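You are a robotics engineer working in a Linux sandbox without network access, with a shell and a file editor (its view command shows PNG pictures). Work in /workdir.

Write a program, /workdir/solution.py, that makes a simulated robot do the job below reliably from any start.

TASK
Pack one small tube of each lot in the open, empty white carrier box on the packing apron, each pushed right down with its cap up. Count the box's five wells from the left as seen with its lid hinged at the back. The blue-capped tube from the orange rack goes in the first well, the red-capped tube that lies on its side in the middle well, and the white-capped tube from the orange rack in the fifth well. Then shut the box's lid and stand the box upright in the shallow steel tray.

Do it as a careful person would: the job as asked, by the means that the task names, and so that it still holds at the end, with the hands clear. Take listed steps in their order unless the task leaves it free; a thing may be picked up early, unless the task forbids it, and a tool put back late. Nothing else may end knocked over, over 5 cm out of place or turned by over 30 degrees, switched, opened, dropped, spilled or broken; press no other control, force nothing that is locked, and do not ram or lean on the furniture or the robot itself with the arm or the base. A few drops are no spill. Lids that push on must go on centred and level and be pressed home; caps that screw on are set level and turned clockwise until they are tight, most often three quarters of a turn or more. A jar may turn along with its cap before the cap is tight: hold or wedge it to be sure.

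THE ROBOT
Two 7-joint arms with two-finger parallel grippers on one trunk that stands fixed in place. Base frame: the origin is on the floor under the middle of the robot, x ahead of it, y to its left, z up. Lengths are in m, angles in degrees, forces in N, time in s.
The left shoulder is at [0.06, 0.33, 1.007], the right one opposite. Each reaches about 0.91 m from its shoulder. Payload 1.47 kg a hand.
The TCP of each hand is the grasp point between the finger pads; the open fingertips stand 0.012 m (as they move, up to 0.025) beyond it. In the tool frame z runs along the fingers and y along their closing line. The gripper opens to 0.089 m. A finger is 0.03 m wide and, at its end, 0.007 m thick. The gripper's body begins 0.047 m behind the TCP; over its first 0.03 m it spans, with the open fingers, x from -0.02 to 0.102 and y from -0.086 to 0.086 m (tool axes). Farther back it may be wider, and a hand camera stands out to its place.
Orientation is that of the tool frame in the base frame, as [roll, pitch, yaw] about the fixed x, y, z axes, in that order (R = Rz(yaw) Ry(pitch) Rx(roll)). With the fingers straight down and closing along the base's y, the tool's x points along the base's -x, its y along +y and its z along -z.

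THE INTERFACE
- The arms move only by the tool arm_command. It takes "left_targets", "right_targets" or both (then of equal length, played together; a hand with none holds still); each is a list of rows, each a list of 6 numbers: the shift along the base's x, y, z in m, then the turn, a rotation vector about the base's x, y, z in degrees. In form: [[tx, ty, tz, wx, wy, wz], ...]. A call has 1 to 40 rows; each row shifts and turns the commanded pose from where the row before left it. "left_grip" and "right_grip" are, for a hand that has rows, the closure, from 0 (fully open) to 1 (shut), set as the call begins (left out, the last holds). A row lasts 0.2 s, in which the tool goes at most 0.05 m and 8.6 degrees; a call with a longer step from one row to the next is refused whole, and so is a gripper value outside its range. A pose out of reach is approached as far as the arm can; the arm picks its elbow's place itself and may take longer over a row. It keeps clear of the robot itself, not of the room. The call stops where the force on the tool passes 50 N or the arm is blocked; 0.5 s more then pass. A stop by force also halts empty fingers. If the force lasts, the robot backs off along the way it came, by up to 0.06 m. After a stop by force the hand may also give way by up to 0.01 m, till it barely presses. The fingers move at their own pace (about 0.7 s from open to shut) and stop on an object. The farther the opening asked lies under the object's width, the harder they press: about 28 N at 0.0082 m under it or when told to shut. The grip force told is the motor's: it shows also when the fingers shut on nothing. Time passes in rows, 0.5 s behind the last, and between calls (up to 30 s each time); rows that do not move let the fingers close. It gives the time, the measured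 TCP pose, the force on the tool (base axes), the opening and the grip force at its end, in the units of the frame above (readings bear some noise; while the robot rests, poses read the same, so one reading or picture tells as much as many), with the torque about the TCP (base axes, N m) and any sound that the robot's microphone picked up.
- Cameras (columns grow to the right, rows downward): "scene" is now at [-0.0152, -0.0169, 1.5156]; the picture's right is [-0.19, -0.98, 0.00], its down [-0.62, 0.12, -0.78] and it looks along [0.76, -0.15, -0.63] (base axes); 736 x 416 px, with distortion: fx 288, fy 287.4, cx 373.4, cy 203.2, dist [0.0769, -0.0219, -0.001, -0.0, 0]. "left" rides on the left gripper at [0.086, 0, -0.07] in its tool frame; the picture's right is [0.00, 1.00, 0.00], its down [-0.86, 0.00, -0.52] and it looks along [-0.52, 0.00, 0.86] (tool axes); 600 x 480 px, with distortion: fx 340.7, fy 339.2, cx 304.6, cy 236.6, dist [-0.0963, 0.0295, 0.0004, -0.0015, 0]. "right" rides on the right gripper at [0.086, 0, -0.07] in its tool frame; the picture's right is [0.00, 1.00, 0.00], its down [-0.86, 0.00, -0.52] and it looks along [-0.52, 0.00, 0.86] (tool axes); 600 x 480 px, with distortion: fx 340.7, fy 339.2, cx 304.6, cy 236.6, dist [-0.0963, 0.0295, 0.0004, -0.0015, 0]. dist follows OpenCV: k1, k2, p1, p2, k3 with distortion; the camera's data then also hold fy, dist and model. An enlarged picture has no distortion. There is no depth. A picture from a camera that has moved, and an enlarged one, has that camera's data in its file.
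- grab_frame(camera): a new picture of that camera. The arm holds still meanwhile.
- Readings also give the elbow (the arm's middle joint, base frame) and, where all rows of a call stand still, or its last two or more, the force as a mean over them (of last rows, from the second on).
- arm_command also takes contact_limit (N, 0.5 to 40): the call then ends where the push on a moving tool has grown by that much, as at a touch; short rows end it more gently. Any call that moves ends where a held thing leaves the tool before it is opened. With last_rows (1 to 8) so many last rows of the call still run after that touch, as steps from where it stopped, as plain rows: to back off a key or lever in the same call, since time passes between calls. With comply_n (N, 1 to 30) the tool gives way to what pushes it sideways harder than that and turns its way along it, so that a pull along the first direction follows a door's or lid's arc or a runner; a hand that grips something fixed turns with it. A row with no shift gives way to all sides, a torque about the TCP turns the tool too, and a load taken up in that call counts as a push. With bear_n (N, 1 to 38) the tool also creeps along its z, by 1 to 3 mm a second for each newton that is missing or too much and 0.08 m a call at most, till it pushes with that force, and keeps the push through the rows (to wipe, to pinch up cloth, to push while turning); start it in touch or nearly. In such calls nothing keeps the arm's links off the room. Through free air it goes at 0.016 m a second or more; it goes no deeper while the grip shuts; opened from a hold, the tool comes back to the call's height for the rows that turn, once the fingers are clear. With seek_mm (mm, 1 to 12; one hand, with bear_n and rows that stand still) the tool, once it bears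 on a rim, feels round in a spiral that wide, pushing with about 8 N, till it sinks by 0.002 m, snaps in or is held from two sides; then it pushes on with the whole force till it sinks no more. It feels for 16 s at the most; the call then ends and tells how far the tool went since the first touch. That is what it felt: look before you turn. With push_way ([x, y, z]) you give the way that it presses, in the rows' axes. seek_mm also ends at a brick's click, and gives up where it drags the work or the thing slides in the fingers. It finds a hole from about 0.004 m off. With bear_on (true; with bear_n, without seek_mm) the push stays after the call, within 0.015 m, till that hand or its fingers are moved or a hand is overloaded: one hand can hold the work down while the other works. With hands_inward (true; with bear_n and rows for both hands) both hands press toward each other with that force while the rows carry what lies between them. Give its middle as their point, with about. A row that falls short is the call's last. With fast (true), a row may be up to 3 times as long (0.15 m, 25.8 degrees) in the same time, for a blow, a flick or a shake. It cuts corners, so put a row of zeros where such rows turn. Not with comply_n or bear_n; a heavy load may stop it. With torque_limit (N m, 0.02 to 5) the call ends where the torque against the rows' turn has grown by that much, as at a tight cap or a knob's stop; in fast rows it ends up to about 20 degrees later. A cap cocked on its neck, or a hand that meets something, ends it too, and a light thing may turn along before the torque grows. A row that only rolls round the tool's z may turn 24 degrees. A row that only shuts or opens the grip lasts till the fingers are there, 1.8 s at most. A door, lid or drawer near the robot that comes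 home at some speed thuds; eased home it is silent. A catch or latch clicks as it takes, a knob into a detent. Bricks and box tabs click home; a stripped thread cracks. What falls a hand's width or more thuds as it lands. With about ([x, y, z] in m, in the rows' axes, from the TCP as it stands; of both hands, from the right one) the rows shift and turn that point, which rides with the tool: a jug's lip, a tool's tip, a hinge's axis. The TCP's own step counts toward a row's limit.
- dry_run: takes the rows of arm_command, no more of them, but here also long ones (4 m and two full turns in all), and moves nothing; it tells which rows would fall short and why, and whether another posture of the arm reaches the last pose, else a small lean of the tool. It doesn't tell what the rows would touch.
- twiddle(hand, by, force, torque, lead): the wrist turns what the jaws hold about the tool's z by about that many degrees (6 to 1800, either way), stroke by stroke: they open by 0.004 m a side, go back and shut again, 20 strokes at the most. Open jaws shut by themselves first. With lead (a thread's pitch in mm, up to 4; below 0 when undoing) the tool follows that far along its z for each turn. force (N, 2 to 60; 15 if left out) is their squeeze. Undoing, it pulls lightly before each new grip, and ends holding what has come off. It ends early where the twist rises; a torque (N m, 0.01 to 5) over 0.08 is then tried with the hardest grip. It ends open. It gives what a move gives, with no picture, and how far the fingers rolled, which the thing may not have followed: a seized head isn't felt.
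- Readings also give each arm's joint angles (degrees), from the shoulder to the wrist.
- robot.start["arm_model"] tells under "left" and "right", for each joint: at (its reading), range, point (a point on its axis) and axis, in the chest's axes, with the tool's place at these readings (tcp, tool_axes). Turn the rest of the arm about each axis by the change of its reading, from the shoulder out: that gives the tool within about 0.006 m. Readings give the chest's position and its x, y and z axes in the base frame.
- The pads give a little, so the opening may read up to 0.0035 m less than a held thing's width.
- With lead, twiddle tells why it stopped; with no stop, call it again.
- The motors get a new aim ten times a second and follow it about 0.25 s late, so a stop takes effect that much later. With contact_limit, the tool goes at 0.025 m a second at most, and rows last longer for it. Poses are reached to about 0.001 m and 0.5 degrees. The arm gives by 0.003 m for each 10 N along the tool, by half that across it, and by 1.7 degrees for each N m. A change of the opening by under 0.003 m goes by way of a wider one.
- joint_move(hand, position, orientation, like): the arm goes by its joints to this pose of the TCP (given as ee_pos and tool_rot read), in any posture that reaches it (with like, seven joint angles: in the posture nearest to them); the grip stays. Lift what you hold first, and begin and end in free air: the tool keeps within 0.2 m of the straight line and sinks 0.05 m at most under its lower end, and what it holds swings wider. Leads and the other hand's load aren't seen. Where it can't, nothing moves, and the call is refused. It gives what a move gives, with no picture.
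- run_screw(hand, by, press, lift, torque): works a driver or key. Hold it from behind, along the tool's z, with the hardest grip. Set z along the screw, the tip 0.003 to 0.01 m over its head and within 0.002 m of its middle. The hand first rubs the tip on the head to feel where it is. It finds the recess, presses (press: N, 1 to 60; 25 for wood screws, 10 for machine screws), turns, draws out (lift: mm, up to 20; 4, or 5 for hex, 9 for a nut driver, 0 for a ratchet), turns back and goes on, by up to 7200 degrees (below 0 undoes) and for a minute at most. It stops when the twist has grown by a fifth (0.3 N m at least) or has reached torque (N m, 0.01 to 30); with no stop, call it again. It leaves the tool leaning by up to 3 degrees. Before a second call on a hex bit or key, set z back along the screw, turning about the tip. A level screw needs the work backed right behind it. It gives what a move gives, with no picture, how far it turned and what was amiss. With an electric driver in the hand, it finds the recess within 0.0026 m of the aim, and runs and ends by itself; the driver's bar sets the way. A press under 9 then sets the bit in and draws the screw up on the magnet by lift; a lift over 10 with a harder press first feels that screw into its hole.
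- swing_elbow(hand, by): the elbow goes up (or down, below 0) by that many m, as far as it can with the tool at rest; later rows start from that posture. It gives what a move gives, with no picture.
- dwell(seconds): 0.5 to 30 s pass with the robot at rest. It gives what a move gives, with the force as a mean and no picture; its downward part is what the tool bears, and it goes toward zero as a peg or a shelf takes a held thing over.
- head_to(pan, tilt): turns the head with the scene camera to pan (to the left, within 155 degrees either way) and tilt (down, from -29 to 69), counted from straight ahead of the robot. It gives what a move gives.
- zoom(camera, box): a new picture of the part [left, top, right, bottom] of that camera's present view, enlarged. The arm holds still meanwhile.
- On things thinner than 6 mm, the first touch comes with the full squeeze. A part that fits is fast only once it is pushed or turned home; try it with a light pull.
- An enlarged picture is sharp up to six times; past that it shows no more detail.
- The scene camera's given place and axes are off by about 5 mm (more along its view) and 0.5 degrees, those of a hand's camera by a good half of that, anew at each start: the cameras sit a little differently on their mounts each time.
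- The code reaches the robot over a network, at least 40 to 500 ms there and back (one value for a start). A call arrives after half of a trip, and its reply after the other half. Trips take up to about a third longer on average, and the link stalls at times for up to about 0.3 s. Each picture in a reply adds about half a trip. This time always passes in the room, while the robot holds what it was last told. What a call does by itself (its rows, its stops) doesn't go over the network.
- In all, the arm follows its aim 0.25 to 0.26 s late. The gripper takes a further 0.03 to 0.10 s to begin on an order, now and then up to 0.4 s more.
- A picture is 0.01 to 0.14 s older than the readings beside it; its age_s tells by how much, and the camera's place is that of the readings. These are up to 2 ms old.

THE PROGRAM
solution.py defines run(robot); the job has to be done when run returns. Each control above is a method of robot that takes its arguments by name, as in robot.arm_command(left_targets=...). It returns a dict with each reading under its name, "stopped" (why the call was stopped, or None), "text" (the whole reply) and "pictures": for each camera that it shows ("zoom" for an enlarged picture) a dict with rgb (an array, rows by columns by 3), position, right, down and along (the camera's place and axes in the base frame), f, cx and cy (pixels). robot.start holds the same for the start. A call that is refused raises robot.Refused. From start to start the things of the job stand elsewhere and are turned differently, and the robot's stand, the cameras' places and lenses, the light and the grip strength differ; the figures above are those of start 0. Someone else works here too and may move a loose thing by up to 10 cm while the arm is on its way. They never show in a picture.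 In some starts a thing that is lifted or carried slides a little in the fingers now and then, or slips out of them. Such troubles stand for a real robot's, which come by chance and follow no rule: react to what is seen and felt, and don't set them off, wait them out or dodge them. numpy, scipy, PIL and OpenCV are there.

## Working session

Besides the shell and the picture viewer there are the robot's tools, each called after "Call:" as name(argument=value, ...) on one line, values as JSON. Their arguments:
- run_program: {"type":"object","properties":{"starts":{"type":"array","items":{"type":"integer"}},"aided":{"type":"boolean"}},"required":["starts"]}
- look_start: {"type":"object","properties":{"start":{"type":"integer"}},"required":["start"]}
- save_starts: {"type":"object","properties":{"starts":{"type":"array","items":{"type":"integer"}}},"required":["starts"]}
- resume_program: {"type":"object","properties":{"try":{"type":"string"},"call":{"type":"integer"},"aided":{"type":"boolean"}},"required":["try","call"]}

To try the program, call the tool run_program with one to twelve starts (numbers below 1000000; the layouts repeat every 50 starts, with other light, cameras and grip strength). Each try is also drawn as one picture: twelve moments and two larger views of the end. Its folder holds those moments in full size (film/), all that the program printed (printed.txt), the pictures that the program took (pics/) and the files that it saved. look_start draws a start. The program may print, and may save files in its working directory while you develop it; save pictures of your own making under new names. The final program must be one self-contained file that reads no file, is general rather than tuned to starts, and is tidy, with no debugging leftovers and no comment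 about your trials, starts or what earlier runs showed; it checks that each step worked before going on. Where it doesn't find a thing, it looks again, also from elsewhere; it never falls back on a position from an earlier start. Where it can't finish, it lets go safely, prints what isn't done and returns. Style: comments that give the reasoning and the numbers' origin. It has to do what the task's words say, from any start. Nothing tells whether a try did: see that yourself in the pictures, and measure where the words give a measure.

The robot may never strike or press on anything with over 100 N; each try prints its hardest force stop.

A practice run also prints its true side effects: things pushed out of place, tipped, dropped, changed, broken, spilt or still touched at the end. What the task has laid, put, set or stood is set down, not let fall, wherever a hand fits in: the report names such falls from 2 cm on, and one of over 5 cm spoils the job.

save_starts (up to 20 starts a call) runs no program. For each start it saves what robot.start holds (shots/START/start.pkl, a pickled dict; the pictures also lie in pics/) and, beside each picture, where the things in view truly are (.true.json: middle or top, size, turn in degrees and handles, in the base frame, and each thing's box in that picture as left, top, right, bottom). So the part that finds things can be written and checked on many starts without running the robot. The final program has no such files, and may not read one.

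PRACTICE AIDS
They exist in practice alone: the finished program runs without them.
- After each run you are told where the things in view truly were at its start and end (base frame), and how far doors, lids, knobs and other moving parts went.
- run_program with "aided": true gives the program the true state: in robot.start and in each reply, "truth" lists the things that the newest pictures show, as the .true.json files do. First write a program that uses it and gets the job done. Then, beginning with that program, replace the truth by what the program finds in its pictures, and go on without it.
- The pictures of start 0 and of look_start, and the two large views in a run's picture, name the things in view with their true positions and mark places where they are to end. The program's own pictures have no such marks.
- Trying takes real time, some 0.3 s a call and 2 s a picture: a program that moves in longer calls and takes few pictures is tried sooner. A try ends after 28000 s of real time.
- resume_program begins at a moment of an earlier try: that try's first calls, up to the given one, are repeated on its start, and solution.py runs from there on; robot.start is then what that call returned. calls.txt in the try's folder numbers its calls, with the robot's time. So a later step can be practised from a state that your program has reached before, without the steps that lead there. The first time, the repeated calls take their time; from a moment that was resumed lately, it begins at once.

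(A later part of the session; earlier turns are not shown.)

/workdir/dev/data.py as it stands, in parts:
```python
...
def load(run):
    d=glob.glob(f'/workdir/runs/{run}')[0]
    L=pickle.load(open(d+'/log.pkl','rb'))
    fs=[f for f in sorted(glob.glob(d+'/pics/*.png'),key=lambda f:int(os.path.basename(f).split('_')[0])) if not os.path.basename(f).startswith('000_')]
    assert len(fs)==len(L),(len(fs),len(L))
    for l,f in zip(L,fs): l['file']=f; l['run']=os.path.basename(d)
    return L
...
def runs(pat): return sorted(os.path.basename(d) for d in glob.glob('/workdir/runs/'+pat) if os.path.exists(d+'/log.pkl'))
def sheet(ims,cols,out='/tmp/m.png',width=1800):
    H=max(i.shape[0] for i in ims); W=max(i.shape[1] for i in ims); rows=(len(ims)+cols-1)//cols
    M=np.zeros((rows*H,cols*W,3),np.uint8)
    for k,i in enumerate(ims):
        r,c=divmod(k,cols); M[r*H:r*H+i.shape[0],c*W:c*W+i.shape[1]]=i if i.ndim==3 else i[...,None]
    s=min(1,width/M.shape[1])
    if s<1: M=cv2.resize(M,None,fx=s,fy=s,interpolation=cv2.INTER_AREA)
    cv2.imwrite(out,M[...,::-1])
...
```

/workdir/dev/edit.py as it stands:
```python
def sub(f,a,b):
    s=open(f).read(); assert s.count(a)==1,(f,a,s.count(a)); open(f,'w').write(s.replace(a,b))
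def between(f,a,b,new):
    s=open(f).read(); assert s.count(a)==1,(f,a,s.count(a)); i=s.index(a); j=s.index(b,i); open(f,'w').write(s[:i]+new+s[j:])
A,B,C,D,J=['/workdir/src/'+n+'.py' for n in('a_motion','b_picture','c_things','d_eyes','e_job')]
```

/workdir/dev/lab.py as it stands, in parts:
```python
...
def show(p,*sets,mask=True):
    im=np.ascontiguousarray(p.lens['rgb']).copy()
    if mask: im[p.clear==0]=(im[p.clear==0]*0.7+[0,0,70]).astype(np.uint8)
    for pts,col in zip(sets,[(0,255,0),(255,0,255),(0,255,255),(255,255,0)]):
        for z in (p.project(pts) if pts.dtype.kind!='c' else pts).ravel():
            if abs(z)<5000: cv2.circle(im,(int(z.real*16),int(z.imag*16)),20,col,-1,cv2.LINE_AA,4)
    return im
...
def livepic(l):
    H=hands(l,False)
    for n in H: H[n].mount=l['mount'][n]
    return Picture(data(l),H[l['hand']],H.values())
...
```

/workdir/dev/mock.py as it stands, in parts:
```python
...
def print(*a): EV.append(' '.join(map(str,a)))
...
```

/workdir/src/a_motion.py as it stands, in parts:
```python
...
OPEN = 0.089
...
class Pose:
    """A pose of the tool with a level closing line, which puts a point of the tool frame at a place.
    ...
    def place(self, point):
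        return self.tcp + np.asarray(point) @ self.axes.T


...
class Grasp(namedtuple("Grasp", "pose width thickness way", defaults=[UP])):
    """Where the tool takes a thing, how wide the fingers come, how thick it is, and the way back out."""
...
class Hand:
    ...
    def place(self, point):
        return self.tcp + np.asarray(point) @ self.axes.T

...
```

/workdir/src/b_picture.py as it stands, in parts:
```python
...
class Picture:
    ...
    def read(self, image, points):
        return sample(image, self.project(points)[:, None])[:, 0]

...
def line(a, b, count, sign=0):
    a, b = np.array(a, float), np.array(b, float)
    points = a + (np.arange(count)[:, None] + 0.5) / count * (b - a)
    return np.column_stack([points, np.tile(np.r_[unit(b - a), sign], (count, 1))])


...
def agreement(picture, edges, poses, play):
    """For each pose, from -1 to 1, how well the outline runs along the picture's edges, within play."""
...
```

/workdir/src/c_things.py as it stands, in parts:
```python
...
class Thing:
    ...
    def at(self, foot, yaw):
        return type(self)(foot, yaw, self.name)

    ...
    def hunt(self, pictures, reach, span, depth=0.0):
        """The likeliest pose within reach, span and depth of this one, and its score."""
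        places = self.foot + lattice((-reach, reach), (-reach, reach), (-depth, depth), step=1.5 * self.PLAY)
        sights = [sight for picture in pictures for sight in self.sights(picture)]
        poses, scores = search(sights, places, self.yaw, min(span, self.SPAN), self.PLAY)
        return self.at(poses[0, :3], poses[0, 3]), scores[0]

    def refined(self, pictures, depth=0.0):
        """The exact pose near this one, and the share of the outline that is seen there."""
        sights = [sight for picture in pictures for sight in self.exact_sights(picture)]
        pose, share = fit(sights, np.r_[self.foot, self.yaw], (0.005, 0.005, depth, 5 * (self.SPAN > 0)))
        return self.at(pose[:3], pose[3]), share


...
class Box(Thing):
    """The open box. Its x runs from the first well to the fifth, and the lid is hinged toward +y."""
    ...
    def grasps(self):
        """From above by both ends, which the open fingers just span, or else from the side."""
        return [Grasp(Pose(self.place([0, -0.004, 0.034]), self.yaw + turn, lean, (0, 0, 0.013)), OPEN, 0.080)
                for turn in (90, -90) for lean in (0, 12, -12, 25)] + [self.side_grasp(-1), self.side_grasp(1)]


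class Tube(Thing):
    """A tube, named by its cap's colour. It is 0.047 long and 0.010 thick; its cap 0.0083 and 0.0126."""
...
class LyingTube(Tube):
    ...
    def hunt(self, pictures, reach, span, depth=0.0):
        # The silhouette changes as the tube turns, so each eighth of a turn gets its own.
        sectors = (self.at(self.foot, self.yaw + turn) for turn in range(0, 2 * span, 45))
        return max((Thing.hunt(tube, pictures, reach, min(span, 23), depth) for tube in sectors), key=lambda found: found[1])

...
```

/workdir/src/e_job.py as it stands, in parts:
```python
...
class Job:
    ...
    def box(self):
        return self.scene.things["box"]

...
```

```bash
cd /workdir; cat > /tmp/e.py <<'E'
exec(open('/workdir/dev/edit.py').read())
sub(C,'''        """From above by both ends, which the open fingers just span, or else from the side."""
        return [Grasp(Pose(self.place([0, -0.004, 0.034]), self.yaw + turn, lean, (0, 0, 0.013)), OPEN, 0.080)
''','''        """From above by both ends, which the open fingers just span, or else from the side.

        From above, the fingers pass the rim 0.003 in front of the hinge, so as not to pinch the lid.
        """
        return [Grasp(Pose(self.place([0, -0.007, 0.051]), self.yaw + turn, lean, (0, 0, -0.004)), OPEN, 0.080)
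''')
E
python3 /tmp/e.py; cat > /tmp/a.py <<'E'
exec(open('/workdir/dev/lab.py').read())
import itertools
ims=[]
for r in('030_start111','030_start103'):
    L=load(r)
    for key,g in list(itertools.groupby(L,lambda x:(x['tag'],x['hand']))):
        pass
    for key,g in itertools.groupby(L,lambda x:(x['tag'],x['hand'])):
        g=list(g)
        if not key[0].endswith('study_box'): continue
        T=g[0]['T']['carrier box']; P=[livepic(l) for l in g]
        if not P[0].hand.mount.any(): continue
        v=[[Box(np.r_[T['centre'][:2],g[0]['table']],T['yaw']+f,'box').hunt([p],0.012,10)[1] for p in P] for f in(0,180)]
        print(r,key[1],g[0]['T']['box lid']['now'],np.array(v[0]),np.array(v[1]),'%.2f %.2f'%(sum(v[0]),sum(v[1])))
        if r.endswith('111') and not ims: ims=[show(p,Box(np.r_[T['centre'][:2],g[0]['table']],T['yaw'],'box').place(Box.EDGES[:,:3])) for p in P]
sheet(ims[:4],4,width=1800)
E
python3 /tmp/a.py
```

```text
030_start111 left 150.0 [0.59 0.6  0.6  0.58 0.59] [0.57 0.56 0.56 0.57 0.68] 2.96 2.93
030_start111 left 150.0 [0.6  0.62 0.62 0.61 0.6 ] [0.58 0.57 0.57 0.57 0.66] 3.05 2.95
030_start111 left 150.0 [0.59 0.62 0.63 0.62 0.59] [0.57 0.57 0.57 0.57 0.7 ] 3.04 2.98
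030_start111 left 150.0 [0.61 0.62 0.64 0.66 0.6 ] [0.59 0.57 0.59 0.59 0.7 ] 3.13 3.04
030_start111 right 150.0 [0.62 0.59 0.59 0.65 0.62] [0.58 0.53 0.59 0.59 0.59] 3.08 2.89
030_start111 left 150.0 [0.59 0.61 0.61 0.65 0.6 ] [0.58 0.57 0.56 0.57 0.72] 3.06 3.00
030_start111 left 150.0 [0.6  0.62 0.61 0.65 0.59] [0.58 0.57 0.57 0.57 0.71] 3.08 2.99
030_start103 right 120.0 [0.82 0.85 0.8  0.83 0.81] [0.58 0.67 0.52 0.51 0.54] 4.11 2.82
030_start103 right 120.0 [0.82 0.83 0.79 0.83 0.82] [0.64 0.64 0.51 0.52 0.54] 4.08 2.85
030_start103 right 120.0 [0.81 0.81 0.81 0.82 0.82] [0.56 0.57 0.52 0.51 0.52] 4.06 2.68
```

View /tmp/m.png

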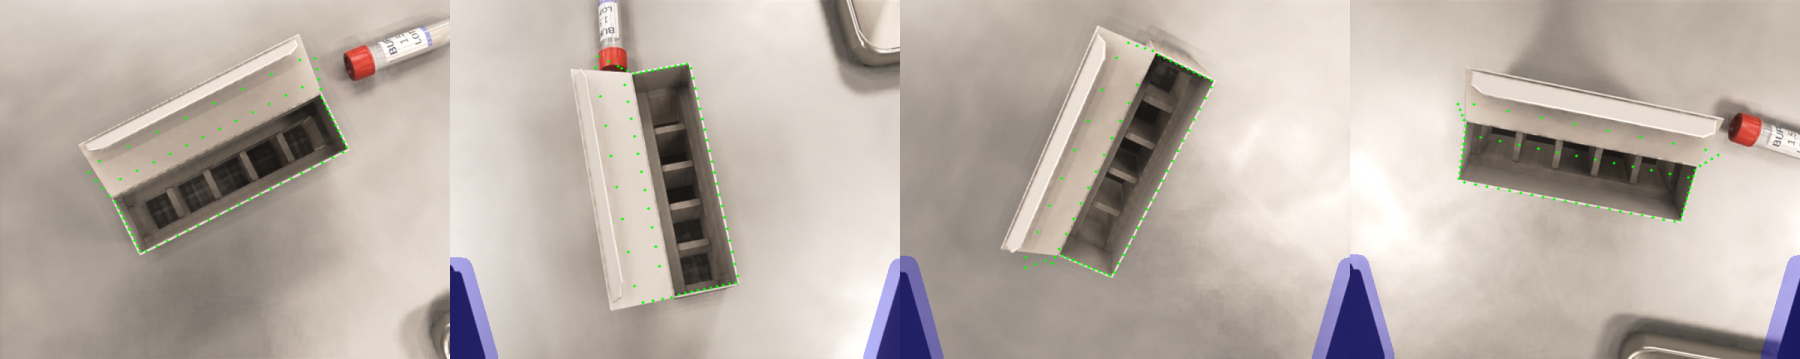

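```bash
cd /workdir; cat dev/why.py; cat > /tmp/a.py <<'E'
exec(open('/workdir/dev/lab.py').read())
import itertools
def ev(box,P):
    a=np.radians(np.arange(112,153,2))[:,None]
    hinge=np.array([0,0.0106,0.051]); fold=hinge+0.0221*np.hstack([0*a,-np.cos(a),np.sin(a)])
    poses=np.column_stack([box.place(fold),np.full(len(a),box.yaw)])
    s=np.mean([agreement(p,line((0.04,0,0),(-0.04,0,0),16),poses,0.001) for p in P],0)
    return s.max(),np.degrees(a[s.argmax(),0])
out=[]
for r in runs('030_start111')+runs('029_start68')+runs('026*')+runs('025*')+runs('030_start10[69]'):
    for key,g in itertools.groupby(load(r),lambda x:(x['tag'],x['hand'])):
        g=list(g)
        if not key[0].endswith('study_box'): continue
        T=g[0]['T']['carrier box']; L=load(r); later=[l for l in L if l['rep']['time_s']>g[-1]['rep']['time_s']+0.1]
        if not later: continue
        for l in g: l['mount']=later[0]['mount']
        P=[livepic(l) for l in g]; box=Box(np.r_[T['centre'][:2],later[0]['table']],T['yaw'],'box').refined(P)[0]
        a,b=ev(box,P),ev(box.at(box.foot,box.yaw+180),P); out.append((a[0]-b[0],r,key[1],g[0]['T']['box lid']['now'],np.round(a,2),np.round(b,2)))
out.sort(key=lambda x:x[0]); print(len(out))
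for o in out[:8]+[o for o in out if o[3]>124]: print(o[1:])
E
time python3 /tmp/a.py
```

```text
import sys
seed,name,drop,move=int(sys.argv[1]),sys.argv[2],'-d' in sys.argv,'-m' in sys.argv
sys.argv=['x','-v']
exec(open('dev/mock.py').read().split("if __name__")[0])
trial(seed,drop,move)
j=S['job']; 
import builtins
P=builtins.print
for n,t in W.items(): P(n,type(t).__name__,t.foot,t.yaw)
t=W[name]
for k,g in enumerate(t.grasps()):
    for h in j.hands:
        wrist=g.pose.place([0,0,-0.25])
        if h.reaches(g.pose,g.off(0.04,0.06)): P(k,h.name,'lean',g.pose.lean,'yaw %.0f'%g.pose.yaw,'slack %.3f %.3f'%(h.slack(g.pose.tcp,g.pose.axes),h.slack(g.off(0.04,0.06).tcp,g.pose.axes)),'tw %.0f'%h.twist(g.pose),'wrist',(wrist[0] < j.scene.edge + 0.25 or wrist[2] > j.scene.table + 0.2),'clr %.3f %.3f'%(clearance(g.shape(), j.scene.obstacles(t)),clearance(g.shape(), j.scene.obstacles(t,'box'))))
99
('026_start50', 'left', 120.0, array([ -0., 118.]), array([  0., 112.]))
('026_start50', 'right', 120.1, array([  0., 112.]), array([  0., 112.]))
('030_start111', 'left', 120.0, array([  0.59, 120.  ]), array([  0.16, 120.  ]))
('026_start61', 'left', 120.0, array([  0.6, 120. ]), array([  0.16, 118.  ]))
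('026_start53', 'left', 120.0, array([  0.64, 120.  ]), array([  0.18, 124.  ]))
('025_start2', 'left', 120.0, array([  0.61, 120.  ]), array([  0.15, 112.  ]))
('026_start51', 'left', 120.0, array([  0.66, 120.  ]), array([  0.19, 124.  ]))
('030_start111', 'right', 150.0, array([  0.59, 148.  ]), array([  0.1, 112. ]))
('030_start111', 'right', 150.0, array([  0.59, 148.  ]), array([  0.1, 112. ]))
('030_start111', 'right', 150.0, array([  0.57, 148.  ]), array([  0.07, 112.  ]))
('030_start111', 'left', 150.0, array([  0.64, 148.  ]), array([  0.06, 118.  ]))
('030_start111', 'left', 150.0, array([  0.64, 148.  ]), array([  0.06, 116.  ]))
('029_start68', 'left', 125.5, array([  0.63, 126.  ]), array([  0.05, 116.  ]))
('030_start111', 'left', 150.0, array([  0.65, 148.  ]), array([  0.06, 118.  ]))
('030_start111', 'left', 150.0, array([  0.65, 148.  ]), array([  0.06, 116.  ]))
('030_start111', 'left', 150.0, array([  0.65, 148.  ]), array([  0.07, 116.  ]))
('030_start111', 'left', 150.0, array([  0.64, 148.  ]), array([  0.06, 114.  ]))
('029_start68', 'right', 125.2, array([  0.68, 124.  ]), array([  0.08, 116.  ]))
('029_start68', 'left', 125.2, array([  0.67, 128.  ]), array([  0.05, 116.  ]))
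('029_start68', 'right', 125.4, array([  0.72, 124.  ]), array([  0.07, 114.  ]))
('029_start68', 'left', 125.1, array([  0.74, 124.  ]), array([  0.07, 118.  ]))
('029_start68', 'left', 125.2, array([  0.76, 124.  ]), array([  0.09, 122.  ]))
('029_start68', 'left', 125.5, array([  0.75, 126.  ]), array([  0.05, 114.  ]))
('029_start68', 'left', 125.5, array([  0.76, 126.  ]), array([  0.05, 112.  ]))
('029_start68', 'left', 125.2, array([  0.75, 124.  ]), array([  0.05, 114.  ]))
real	2m13.560s
user	1m34.797s
sys	0m16.533s
```

```bash
cd /workdir; ls; wc -l src/*; cat dev/build.sh; cat src/a_motion.py
```

```text
__pycache__
dev
p
pics
runs
say.txt
shots
solution.py
src
start0
summ.py
  469 src/a_motion.py
  246 src/b_picture.py
  248 src/c_things.py
  230 src/d_eyes.py
  485 src/e_job.py
 1678 total
#!/bin/bash
cd /workdir; cat src/[a-e]_*.py "$@" > solution.py; python3 -m py_compile solution.py && wc -l solution.py
"""Pack three tubes into the carrier box, shut its lid and stand it in the steel tray.

The two hand cameras find things by fitting their outlines to the edges in the pictures. The box
is first turned so that its lid leans away from the robot, in the reach of both hands. One hand
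then brings each tube while the other watches its lower end and afterwards presses it down. Each
step is checked by sight or touch. If a check fails, the hands put down what they hold, look over
the whole apron again and go on from what they see.

Lengths are in m and angles in degrees, in the base frame unless a comment says otherwise.
"""
import copy
from collections import namedtuple
from contextlib import contextmanager
from functools import lru_cache
from itertools import islice

import cv2
import numpy as np
from scipy.optimize import least_squares
from scipy.sparse import coo_matrix
from scipy.sparse.csgraph import dijkstra
from scipy.spatial.transform import Rotation

# The well for each cap colour, in the order in which the task names them.
WELLS = {"blue": 1, "red": 3, "white": 5}

UP = np.array([0.0, 0.0, 1.0])
BENCH = 0.82  # the table's nominal height; the cameras measure the true one

# From the robot's description: the gripper's opening, the hand camera's place and view in the
# tool frame, and the shoulders.
OPEN = 0.089
TCP = np.zeros(3)
CAMERA = np.array([0.0863, 0.0, -0.07])
SIGHT = np.array([-0.5168, 0.0, 0.856])
CAMERA_AXES = np.column_stack([[0, 1, 0], np.cross(SIGHT, [0, 1, 0]), SIGHT])
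SHOULDER = {"left": np.array([0.06, 0.33, 1.007]), "right": np.array([0.06, -0.33, 1.007])}

# A joint that is this far from its limits leaves room for the small moves of a step.
EASY = 28


class Trouble(Exception):
    """A step did not work out; the job has to be taken up again from a fresh look."""


# ------------------------------------------------------------------------------------ geometry

def wrap(angle):
    return (angle + 180.0) % 360.0 - 180.0


def heading(yaw):
    return np.array([np.cos(np.radians(yaw)), np.sin(np.radians(yaw)), 0.0])


def bearing(v):
    return np.degrees(np.arctan2(v[..., 1], v[..., 0]))


def turned(yaw):
    return np.column_stack([heading(yaw), heading(yaw + 90), UP])


def unit(v):
    return v / np.linalg.norm(v, axis=-1, keepdims=True)


def lattice(*ranges, step):
    """Points that fill the (low, high) ranges, ends included, at most step apart."""
    ticks = [np.linspace(a, b, int(np.ceil(abs(b - a) / step)) + 1) for a, b in ranges]
    return np.stack(np.meshgrid(*ticks, indexing="ij"), -1).reshape(-1, len(ranges))


def tool_axes(yaw, lean, roll=180.0):
    return Rotation.from_euler("xyz", [roll, -lean, yaw], degrees=True).as_matrix()


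def tip_corner(width):
    """The corner of the fingertips that is lowest when the hand leans, in the tool frame.

    The 0.03 m wide fingers swing on links, so their tips stand 0.012 m beyond the TCP when open
    and up to 0.025 m on the way; a link of 0.055 m gives both figures.
    """
    return np.array([-0.015, 0.0, np.sqrt(0.055 ** 2 - (width / 2 - 0.009) ** 2) - 0.030])


def hand_parts(width):
    """Points that fill the hand's convex parts, in the tool frame (from the robot's description)."""
    half, tip = width / 2, tip_corner(width)[2]
    parts = [((-0.014, 0.014), (half, half + 0.007), (tip - 0.006, tip - 0.001)),  # fingertip
             ((-0.015, 0.015), (half, half + 0.0125), (-0.02, tip - 0.006)),       # finger
             ((-0.02, 0.02), (half, half + 0.03), (-0.047, -0.02)),                # its links
             ((-0.02, 0.02), (0.0, half + 0.042), (-0.077, -0.047)),               # body
             ((0.02, 0.102), (0.0, 0.035), (-0.077, -0.047)),                      # camera
             ((-0.038, 0.1), (0.0, 0.06), (-0.17, -0.09)),                         # flange
             ((-0.045, 0.045), (0.0, 0.045), (-0.29, -0.17))]                      # wrist
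    return [lattice(*part, step=0.022) * [1, side, 1] for part in parts for side in (1, -1)]


@lru_cache(maxsize=32)
def hand_shape(width):
    return np.vstack(hand_parts(width))


class Pose:
    """A pose of the tool with a level closing line, which puts a point of the tool frame at a place.

    The fingers point down at lean 0; with more lean they point ever more along the heading yaw.
    """

    def __init__(self, at, yaw, lean, point=TCP):
        self.yaw, self.lean = float(yaw), float(lean)
        self.axes = tool_axes(yaw, lean)
        self.tcp = np.asarray(at, float) - self.axes @ np.asarray(point, float)

    def moved(self, by):
        return Pose(self.tcp + by, self.yaw, self.lean)

    def place(self, point):
        return self.tcp + np.asarray(point) @ self.axes.T


def viewpoint(target, yaw, lean, distance):
    """The pose from which the hand camera looks at target; it looks straight down at lean 31."""
    return Pose(target, yaw, lean, CAMERA + SIGHT * distance)


class Grasp(namedtuple("Grasp", "pose width thickness way", defaults=[UP])):
    """Where the tool takes a thing, how wide the fingers come, how thick it is, and the way back out."""

    def off(self, back, up=0.0):
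        return self.pose.moved(self.way * back + UP * up)

    def shape(self):
        """The room that the hand needs as it closes in."""
        return np.vstack([self.off(back).place(hand_shape(self.width)) for back in (0.0, 0.03)])


class Block:
    """An upright cuboid, given by the middle of its underside."""

    def __init__(self, foot, yaw, size):
        self.foot, self.axes, self.size = foot, turned(yaw), np.array(size)

    def shape(self):
        ranges = zip(self.size * [-0.5, -0.5, 0], self.size * [0.5, 0.5, 1])
        return self.foot + lattice(*ranges, step=0.02) @ self.axes.T

    def gap(self, points):
        outside = np.abs((points - self.foot) @ self.axes) - self.size * [0.5, 0.5, 1.0]
        return np.linalg.norm(np.maximum(outside, 0), axis=-1)


def clearance(points, blocks):
    """The least distance between a cloud of points (or each of many clouds) and the blocks."""
    return np.min([block.gap(points).min(-1, initial=1.0) for block in blocks], axis=0, initial=1.0)


# ------------------------------------------------------------------------------------ the arms

class Link:
    """Passes calls to the robot and keeps the newest readings."""

    def __init__(self, robot):
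        self.robot, self.reply, self.at_rest = robot, robot.start, True

    def call(self, control, **arguments):
        try:
            reply = getattr(self.robot, control)(**arguments)
        except self.robot.Refused as refusal:
            raise Trouble(f"{control} was refused: {refusal}") from None
        if "left_ee_pos" in reply:
            self.reply, self.at_rest = reply, control == "dwell"
        return reply


class Arm:
    """An arm's joints, by the robot's own model.

    The robot follows rows with the least motion of its joints. Doing the same here foretells them
    to a degree or two, and so shows whether rows would wind the arm up against a limit.
    """

    def __init__(self, model, chest):
        self.at, self.range = np.array(model["at"]), np.array(model["range"])
        self.points, self.hinges = np.add(model["point"], chest), unit(np.array(model["axis"]))
        self.tcp, self.axes = np.add(model["tcp"], chest), np.transpose(model["tool_axes"])
        # The elbow is to stay about as high as the shoulder or higher, and is straight at 25.
        self.range[1], self.range[3, 0] = (-105, 105), 25

    def forward(self, joints):
        """The tool's place and axes, and the Jacobian, in which a radian of turn counts as 0.3 m."""
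        turn, shift, points, hinges = np.eye(3), np.zeros(3), [], []
        turns = Rotation.from_rotvec(self.hinges * (joints - self.at)[:, None], degrees=True).as_matrix()
        for point, hinge, own in zip(self.points, self.hinges, turns):
            points.append(turn @ point + shift)
            hinges.append(turn @ hinge)
            turn, shift = turn @ own, shift + turn @ (point - own @ point)
        tcp = turn @ self.tcp + shift
        return tcp, turn @ self.axes, np.hstack([np.cross(hinges, tcp - points), np.multiply(hinges, 0.3)]).T

    def follow(self, joints, tcp, axes):
        """The joints that damped least squares lead to from these, or None if the tool falls short."""
        for _ in range(25):
            at, now, jacobian = self.forward(joints)
            miss = np.r_[tcp - at, 0.3 * Rotation.from_matrix(axes @ now.T).as_rotvec()]
            if np.linalg.norm(miss) < 0.001:
                return joints
            change = np.degrees(jacobian.T @ np.linalg.solve(jacobian @ jacobian.T + 1e-4 * np.eye(6), miss))
            joints = joints + change / max(1, np.abs(change).max() / 15)
        return None

    def ease(self, joints, way):
        """How many degrees the joints have to spare along a way, counted up to EASY.

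        A joint that whirls round by 60 in one row is passing a singularity, and has none.
        """
        least = EASY
        for tcp, axes in way:
            before, joints = joints, self.follow(joints, tcp, axes)
            if joints is None:
                return -np.inf
            least = min(least, *(joints - self.range[:, 0]), *(self.range[:, 1] - joints), *(60 - np.abs(joints - before)))
        return least


class Hand:
    """One arm with its gripper and camera."""

    def __init__(self, link, name):
        self.link, self.name = link, name
        self.arm = Arm(link.reply["arm_model"][name], link.reply["chest position"])
        self.side = 1 if name == "left" else -1
        self.lens = link.reply["pictures"][name]
        # How the camera truly sits on its mount: a shift and a rotation vector in its own axes.
        self.mount, self.calibrated = np.zeros(6), False
        self.offsets = []   # the camera's told place less the one that the TCP's reading gives
        self.steel = None   # the apron's colour in this camera, which serves as its white balance
        self.holds = None   # the opening at which the fingers took hold of something

    def reading(self, key):
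        return self.link.reply[f"{self.name}_{key}"]

    @property
    def tcp(self):
        return np.array(self.reading("ee_pos"), float)

    @property
    def axes(self):
        return Rotation.from_euler("xyz", self.reading("tool_rot"), degrees=True).as_matrix()

    @property
    def pose(self):
        _, pitch, yaw = self.reading("tool_rot")
        return Pose(self.tcp, yaw, -pitch)

    @property
    def opening(self):
        return self.reading("opening")

    def place(self, point):
        return self.tcp + np.asarray(point) @ self.axes.T

    def radial(self, at):
        """The bearing of a place from this arm's shoulder."""
        return bearing(at - SHOULDER[self.name])

    def twist(self, pose):
        """The heading relative to the arm: about the last joint's angle, which ends at 175."""
        return wrap(pose.yaw - self.radial(pose.tcp))

    def swing(self, start, end):
        """The turn between two poses, taken the way round that does not cross that joint's end."""
        return self.twist(end) - self.twist(start) + wrap(self.radial(end.tcp) - self.radial(start.tcp))

    def slack(self, tcp, axes):
        """How much reach is left at a pose.

        By the arm's model the wrist's centre lies 0.247 m behind the TCP and 0.076 m off the
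        tool's axis, and can be up to 0.648 m from the shoulder.
        """
        arm = tcp - 0.247 * axes[:, 2] - SHOULDER[self.name]
        along = arm @ axes[:, 2]
        across = np.linalg.norm(arm - along[..., None] * axes[:, 2], axis=-1) - 0.076
        return 0.648 - np.hypot(along, across)

    def reaches(self, *poses):
        # The margins are twice the arm model's error, and a sixth of a right angle.
        return all(self.slack(p.tcp, p.axes) > 0.012 and abs(self.twist(p)) < 162 for p in poses)

    def send(self, rows, width=None, touch=None):
        """Play rows; tells whether they ended at a touch of that many N."""
        for k in range(0, len(rows), 40):
            call = {f"{self.name}_targets": np.array(rows[k:k + 40], float).tolist()}
            if width is not None:
                call[f"{self.name}_grip"] = float(np.clip(1 - width / OPEN, 0, 1))
            if touch is not None:
                call["contact_limit"] = touch
            stop = self.link.call("arm_command", **call)["stopped"] or ""
            # The pads give by 0.0035 m at most, so fingers that close farther are empty.
            if self.holds is not None and ("left the tool" in stop or self.opening < self.holds - 0.0045):
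                self.holds = None
                raise Trouble(f"the {self.name} hand lost what it held")
            if stop and (touch is None or "as was asked" not in stop):
                raise Trouble(f"the {self.name} arm was stopped: {stop}")
            if stop:
                return True
        return False

    def grip(self, thickness, squeeze):
        self.send([np.zeros(6)], max(0.0, thickness - squeeze))
        if not thickness - 0.004 < self.opening < thickness + 0.002:
            raise Trouble(f"the {self.name} fingers stopped at {self.opening:.4f} m, not {thickness} m")
        self.holds = self.opening

    def release(self, width):
        self.holds = None
        self.send([np.zeros(6)], width)

    def shift(self, by, step=0.01, touch=None):
        n = max(1, int(np.ceil(np.linalg.norm(by) / step)))
        return self.send([np.r_[by, 0, 0, 0] / n] * n, touch=touch)

    def way(self, start, poses, step=0.035, turn=8.0, point=TCP, roll=0.0):
        """The tool's place and axes for each row, with a point of it going in straight lines.

        A row goes at most step and turn, within the interface's 0.05 m and 8.6 degrees.
        """
        for end in poses:
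            swing, tilt, a, b = self.swing(start, end), end.lean - start.lean, start.place(point), end.place(point)
            length, angle = np.linalg.norm(b - a), np.hypot(swing, tilt) + abs(roll)
            sweep = length + np.radians(angle) * np.linalg.norm(point)
            n = max(1, int(np.ceil(max(length / step, angle / turn, sweep / 0.04))))
            for s in np.arange(1, n + 1) / n:
                axes = tool_axes(start.yaw + s * swing, start.lean + s * tilt, 180 + (1 - s) * roll)
                tcp = a + s * (b - a) - axes @ point
                if s < 1:
                    # Half way through a turn the wrist may be out of reach; bend the way inward.
                    tcp = tcp + heading(self.radial(tcp)) * min(0.0, self.slack(tcp, axes) - 0.008)
                yield tcp, axes
            start, roll = end, 0.0

    def go(self, *poses, width=None, touch=None, **manner):
        """Move through the poses; tells whether it ended at a touch."""
        roll = wrap(self.reading("tool_rot")[0] - 180)
        way = [(self.tcp, self.axes), *self.way(self.pose, poses, roll=roll, **manner)]
        rows = [np.r_[b - a, Rotation.from_matrix(new @ old.T).as_rotvec(degrees=True)]
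                for (a, old), (b, new) in zip(way, way[1:])]
        touched = self.send(rows, width, touch)
        if not touched and np.linalg.norm(self.tcp - poses[-1].tcp) > 0.015:
            raise Trouble(f"the {self.name} hand did not get where it was sent")
        return touched

    def settle(self, pose, point=TCP):
        """Bring a point of the tool to its place as exactly as the arm can (about 0.001 m)."""
        for _ in range(4):
            miss = pose.place(point) - self.place(point)
            turn = Rotation.from_matrix(pose.axes @ self.axes.T).as_rotvec()
            if np.linalg.norm(turn) < np.radians(0.8):
                turn = np.zeros(3)
                if np.linalg.norm(miss) < 0.0008:
                    return
            # The arm is still closing in on its last aim, so the whole miss would overshoot.
            self.send([0.7 * np.r_[miss - np.cross(turn, self.axes @ point), np.degrees(turn)]])

    def ease(self, *poses, **manner):
        return self.arm.ease(np.array(self.reading("joint angles")), self.way(self.pose, poses, **manner))

    def posture(self, pose, *then):
        """The most ease with which rows can go on from a pose, and the joints at the pose that give it.

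        The postures tried have the elbow on top or swung to either side, and the wrist bent either way.
        """
        way, best = [(pose.tcp, pose.axes), *self.way(pose, then)], (-np.inf, None)
        for swung, wrist in ((0, 0), (60, 0), (-60, 0), (0, 90), (0, -90), (60, -90), (-60, 90)):
            guess = np.array([-self.side * self.radial(pose.tcp) - 0.7 * swung, 30, swung, 110,
                              wrist - 0.5 * swung, 40, self.side * self.twist(pose) - wrist])
            joints = self.arm.follow(guess, *way[0])
            if joints is not None and best[0] < EASY:
                best = max(best, (self.arm.ease(joints, way), joints), key=lambda option: option[0])
        return best

    def swing_to(self, pose, *then):
        """Go by the joints to a pose, in a posture that suits the poses after it."""
        _, joints = self.posture(pose, *then)
        like = {} if joints is None else {"like": joints.tolist()}
        try:
            self.link.call("joint_move", hand=self.name, position=pose.tcp.tolist(),
                           orientation=[180.0, -pose.lean, float(wrap(pose.yaw))], **like)
        except Trouble:
            self.go(pose)  # where it finds no way by the joints, the straight one may still do

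    def over(self, pose):
        """A place for changing the posture near a pose: a move by the joints may sink by 0.05 m."""
        return pose.moved(UP * 0.08 - heading(self.radial(pose.tcp)) * 0.04)

    def fly(self, *poses, then=(), width=OPEN):
        """Move the empty hand through free air, so that it can go on through the poses that come then."""
        ease, over = self.ease(*poses, *then), self.over(poses[0])
        if ease < EASY - 8 and self.posture(over, *poses, *then)[0] > ease + 5:
            self.shift(UP * max(0.0, over.tcp[2] - self.tcp[2]), 0.03)
            self.swing_to(over, *poses, *then)
        self.go(*poses, width=width)

    def park(self):
        """Go up and to this hand's own side, out of the other's way and view."""
        rest = Pose([0.50, self.side * 0.46, BENCH + 0.23], 0, 35)
        if np.linalg.norm(self.tcp - rest.tcp) > 0.01:
            # A move by the joints may sink by 0.05, and the open lid is 0.075 high.
            if self.tcp[2] < BENCH + 0.17:
                self.shift(UP * (BENCH + 0.17 - self.tcp[2]), 0.03)
            self.swing_to(rest)


def route(hand, start, goal, load, levels, blocks, table, edge):
    """Poses that carry a load (points in the tool frame) to the goal, as low as the way allows.

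    What slips from a low carry falls only a little and stays on the apron. This is a shortest
    path over cells of place, level (the load's height over the table) and stage of the turn.
    """
    point, cell = load.mean(0), 0.018
    a, b = start.place(point), goal.place(point)
    swing, tilt = hand.swing(start, goal), goal.lean - start.lean
    stages = np.linspace(0, 1, int(np.hypot(swing, tilt) / 13) + 2)
    turns = [(start.yaw + s * swing, start.lean + s * tilt) for s in stages]
    # There is room for a detour to the sides and the front, but little toward the machine.
    low, high = np.minimum(a, b) - 0.16, np.maximum(a, b) + [0.06, 0.16, 0]
    xs, ys = (a[k] + cell * np.arange(int((low[k] - a[k]) / cell), int((high[k] - a[k]) / cell) + 1) for k in (0, 1))
    places = np.full((len(turns), len(levels), len(xs), len(ys), 3), table)
    places[..., 0], places[..., 1] = xs[:, None], ys

    # A cell's toll grows with its height, its nearness to things and to the table's edge, and
    # over things, into which the load could fall. A toll of 1000 bars the cell.
    above = clearance(places[0, 0, :, :, None], blocks) < 0.01
    shape = np.vstack([load, hand_shape(hand.opening)])
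    toll = np.zeros(places.shape[:-1])
    for i, (yaw, lean) in enumerate(turns):
        axes = tool_axes(yaw, lean)
        offsets = (shape - point) @ axes.T
        for j, level in enumerate(levels):
            at = places[i, j]
            at[..., 2] += max(level - offsets[:len(load), 2].min(), 0.008 - offsets[:, 2].min())
            gap = clearance(at[:, :, None] + offsets[at[0, 0, 2] + offsets[:, 2] < table + 0.1], blocks)
            tcp = at - axes @ point
            strained = (hand.slack(tcp, axes) < 0.012) | (np.abs(wrap(yaw - hand.radial(tcp))) > 166)
            toll[i, j] = (1 + 4 * j + 6 * np.clip(1 - gap / 0.02, 0, 1) + 5 * above
                          + 20 * np.clip(1 - (at[..., 0] - edge) / 0.14, 0, None) ** 2
                          + 1000 * (strained | (gap < 0.005)))

    index = np.arange(toll.size).reshape(toll.shape)
    moves = [(i, 0, k, m) for i in (0, 1) for k in (-1, 0, 1) for m in (-1, 0, 1) if i or k or m]
    links = []
    for move in moves + [(0, 1, 0, 0), (0, -1, 0, 0)]:
        here = tuple(slice(max(0, -d), n - max(0, d)) for d, n in zip(move, toll.shape))
        there = tuple(slice(max(0, d), n - max(0, -d)) for d, n in zip(move, toll.shape))
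        cost = (toll[here] + toll[there]) * np.linalg.norm(move)
        links.append([cost.ravel(), index[here].ravel(), index[there].ravel()])
    cost, tail, head = (np.concatenate(column) for column in zip(*links))
    graph = coo_matrix((cost, (tail, head)), (toll.size, toll.size)).tocsr()
    first, last = (index[i].ravel()[np.linalg.norm(places[i] - p, axis=-1).argmin()] for i, p in ((0, a), (-1, b)))
    _, before = dijkstra(graph, indices=first, return_predecessors=True)
    way = [last]
    while way[-1] != first:
        way.append(before[way[-1]])
    if (toll.ravel()[way[1:-1]] > 1000).any():
        raise Trouble("there is no clear way to carry it")
    nodes = [np.unravel_index(node, toll.shape) for node in reversed(way[1:])]
    return [Pose(places[node], *turns[node[0]], point) for node in nodes] + [goal]
```

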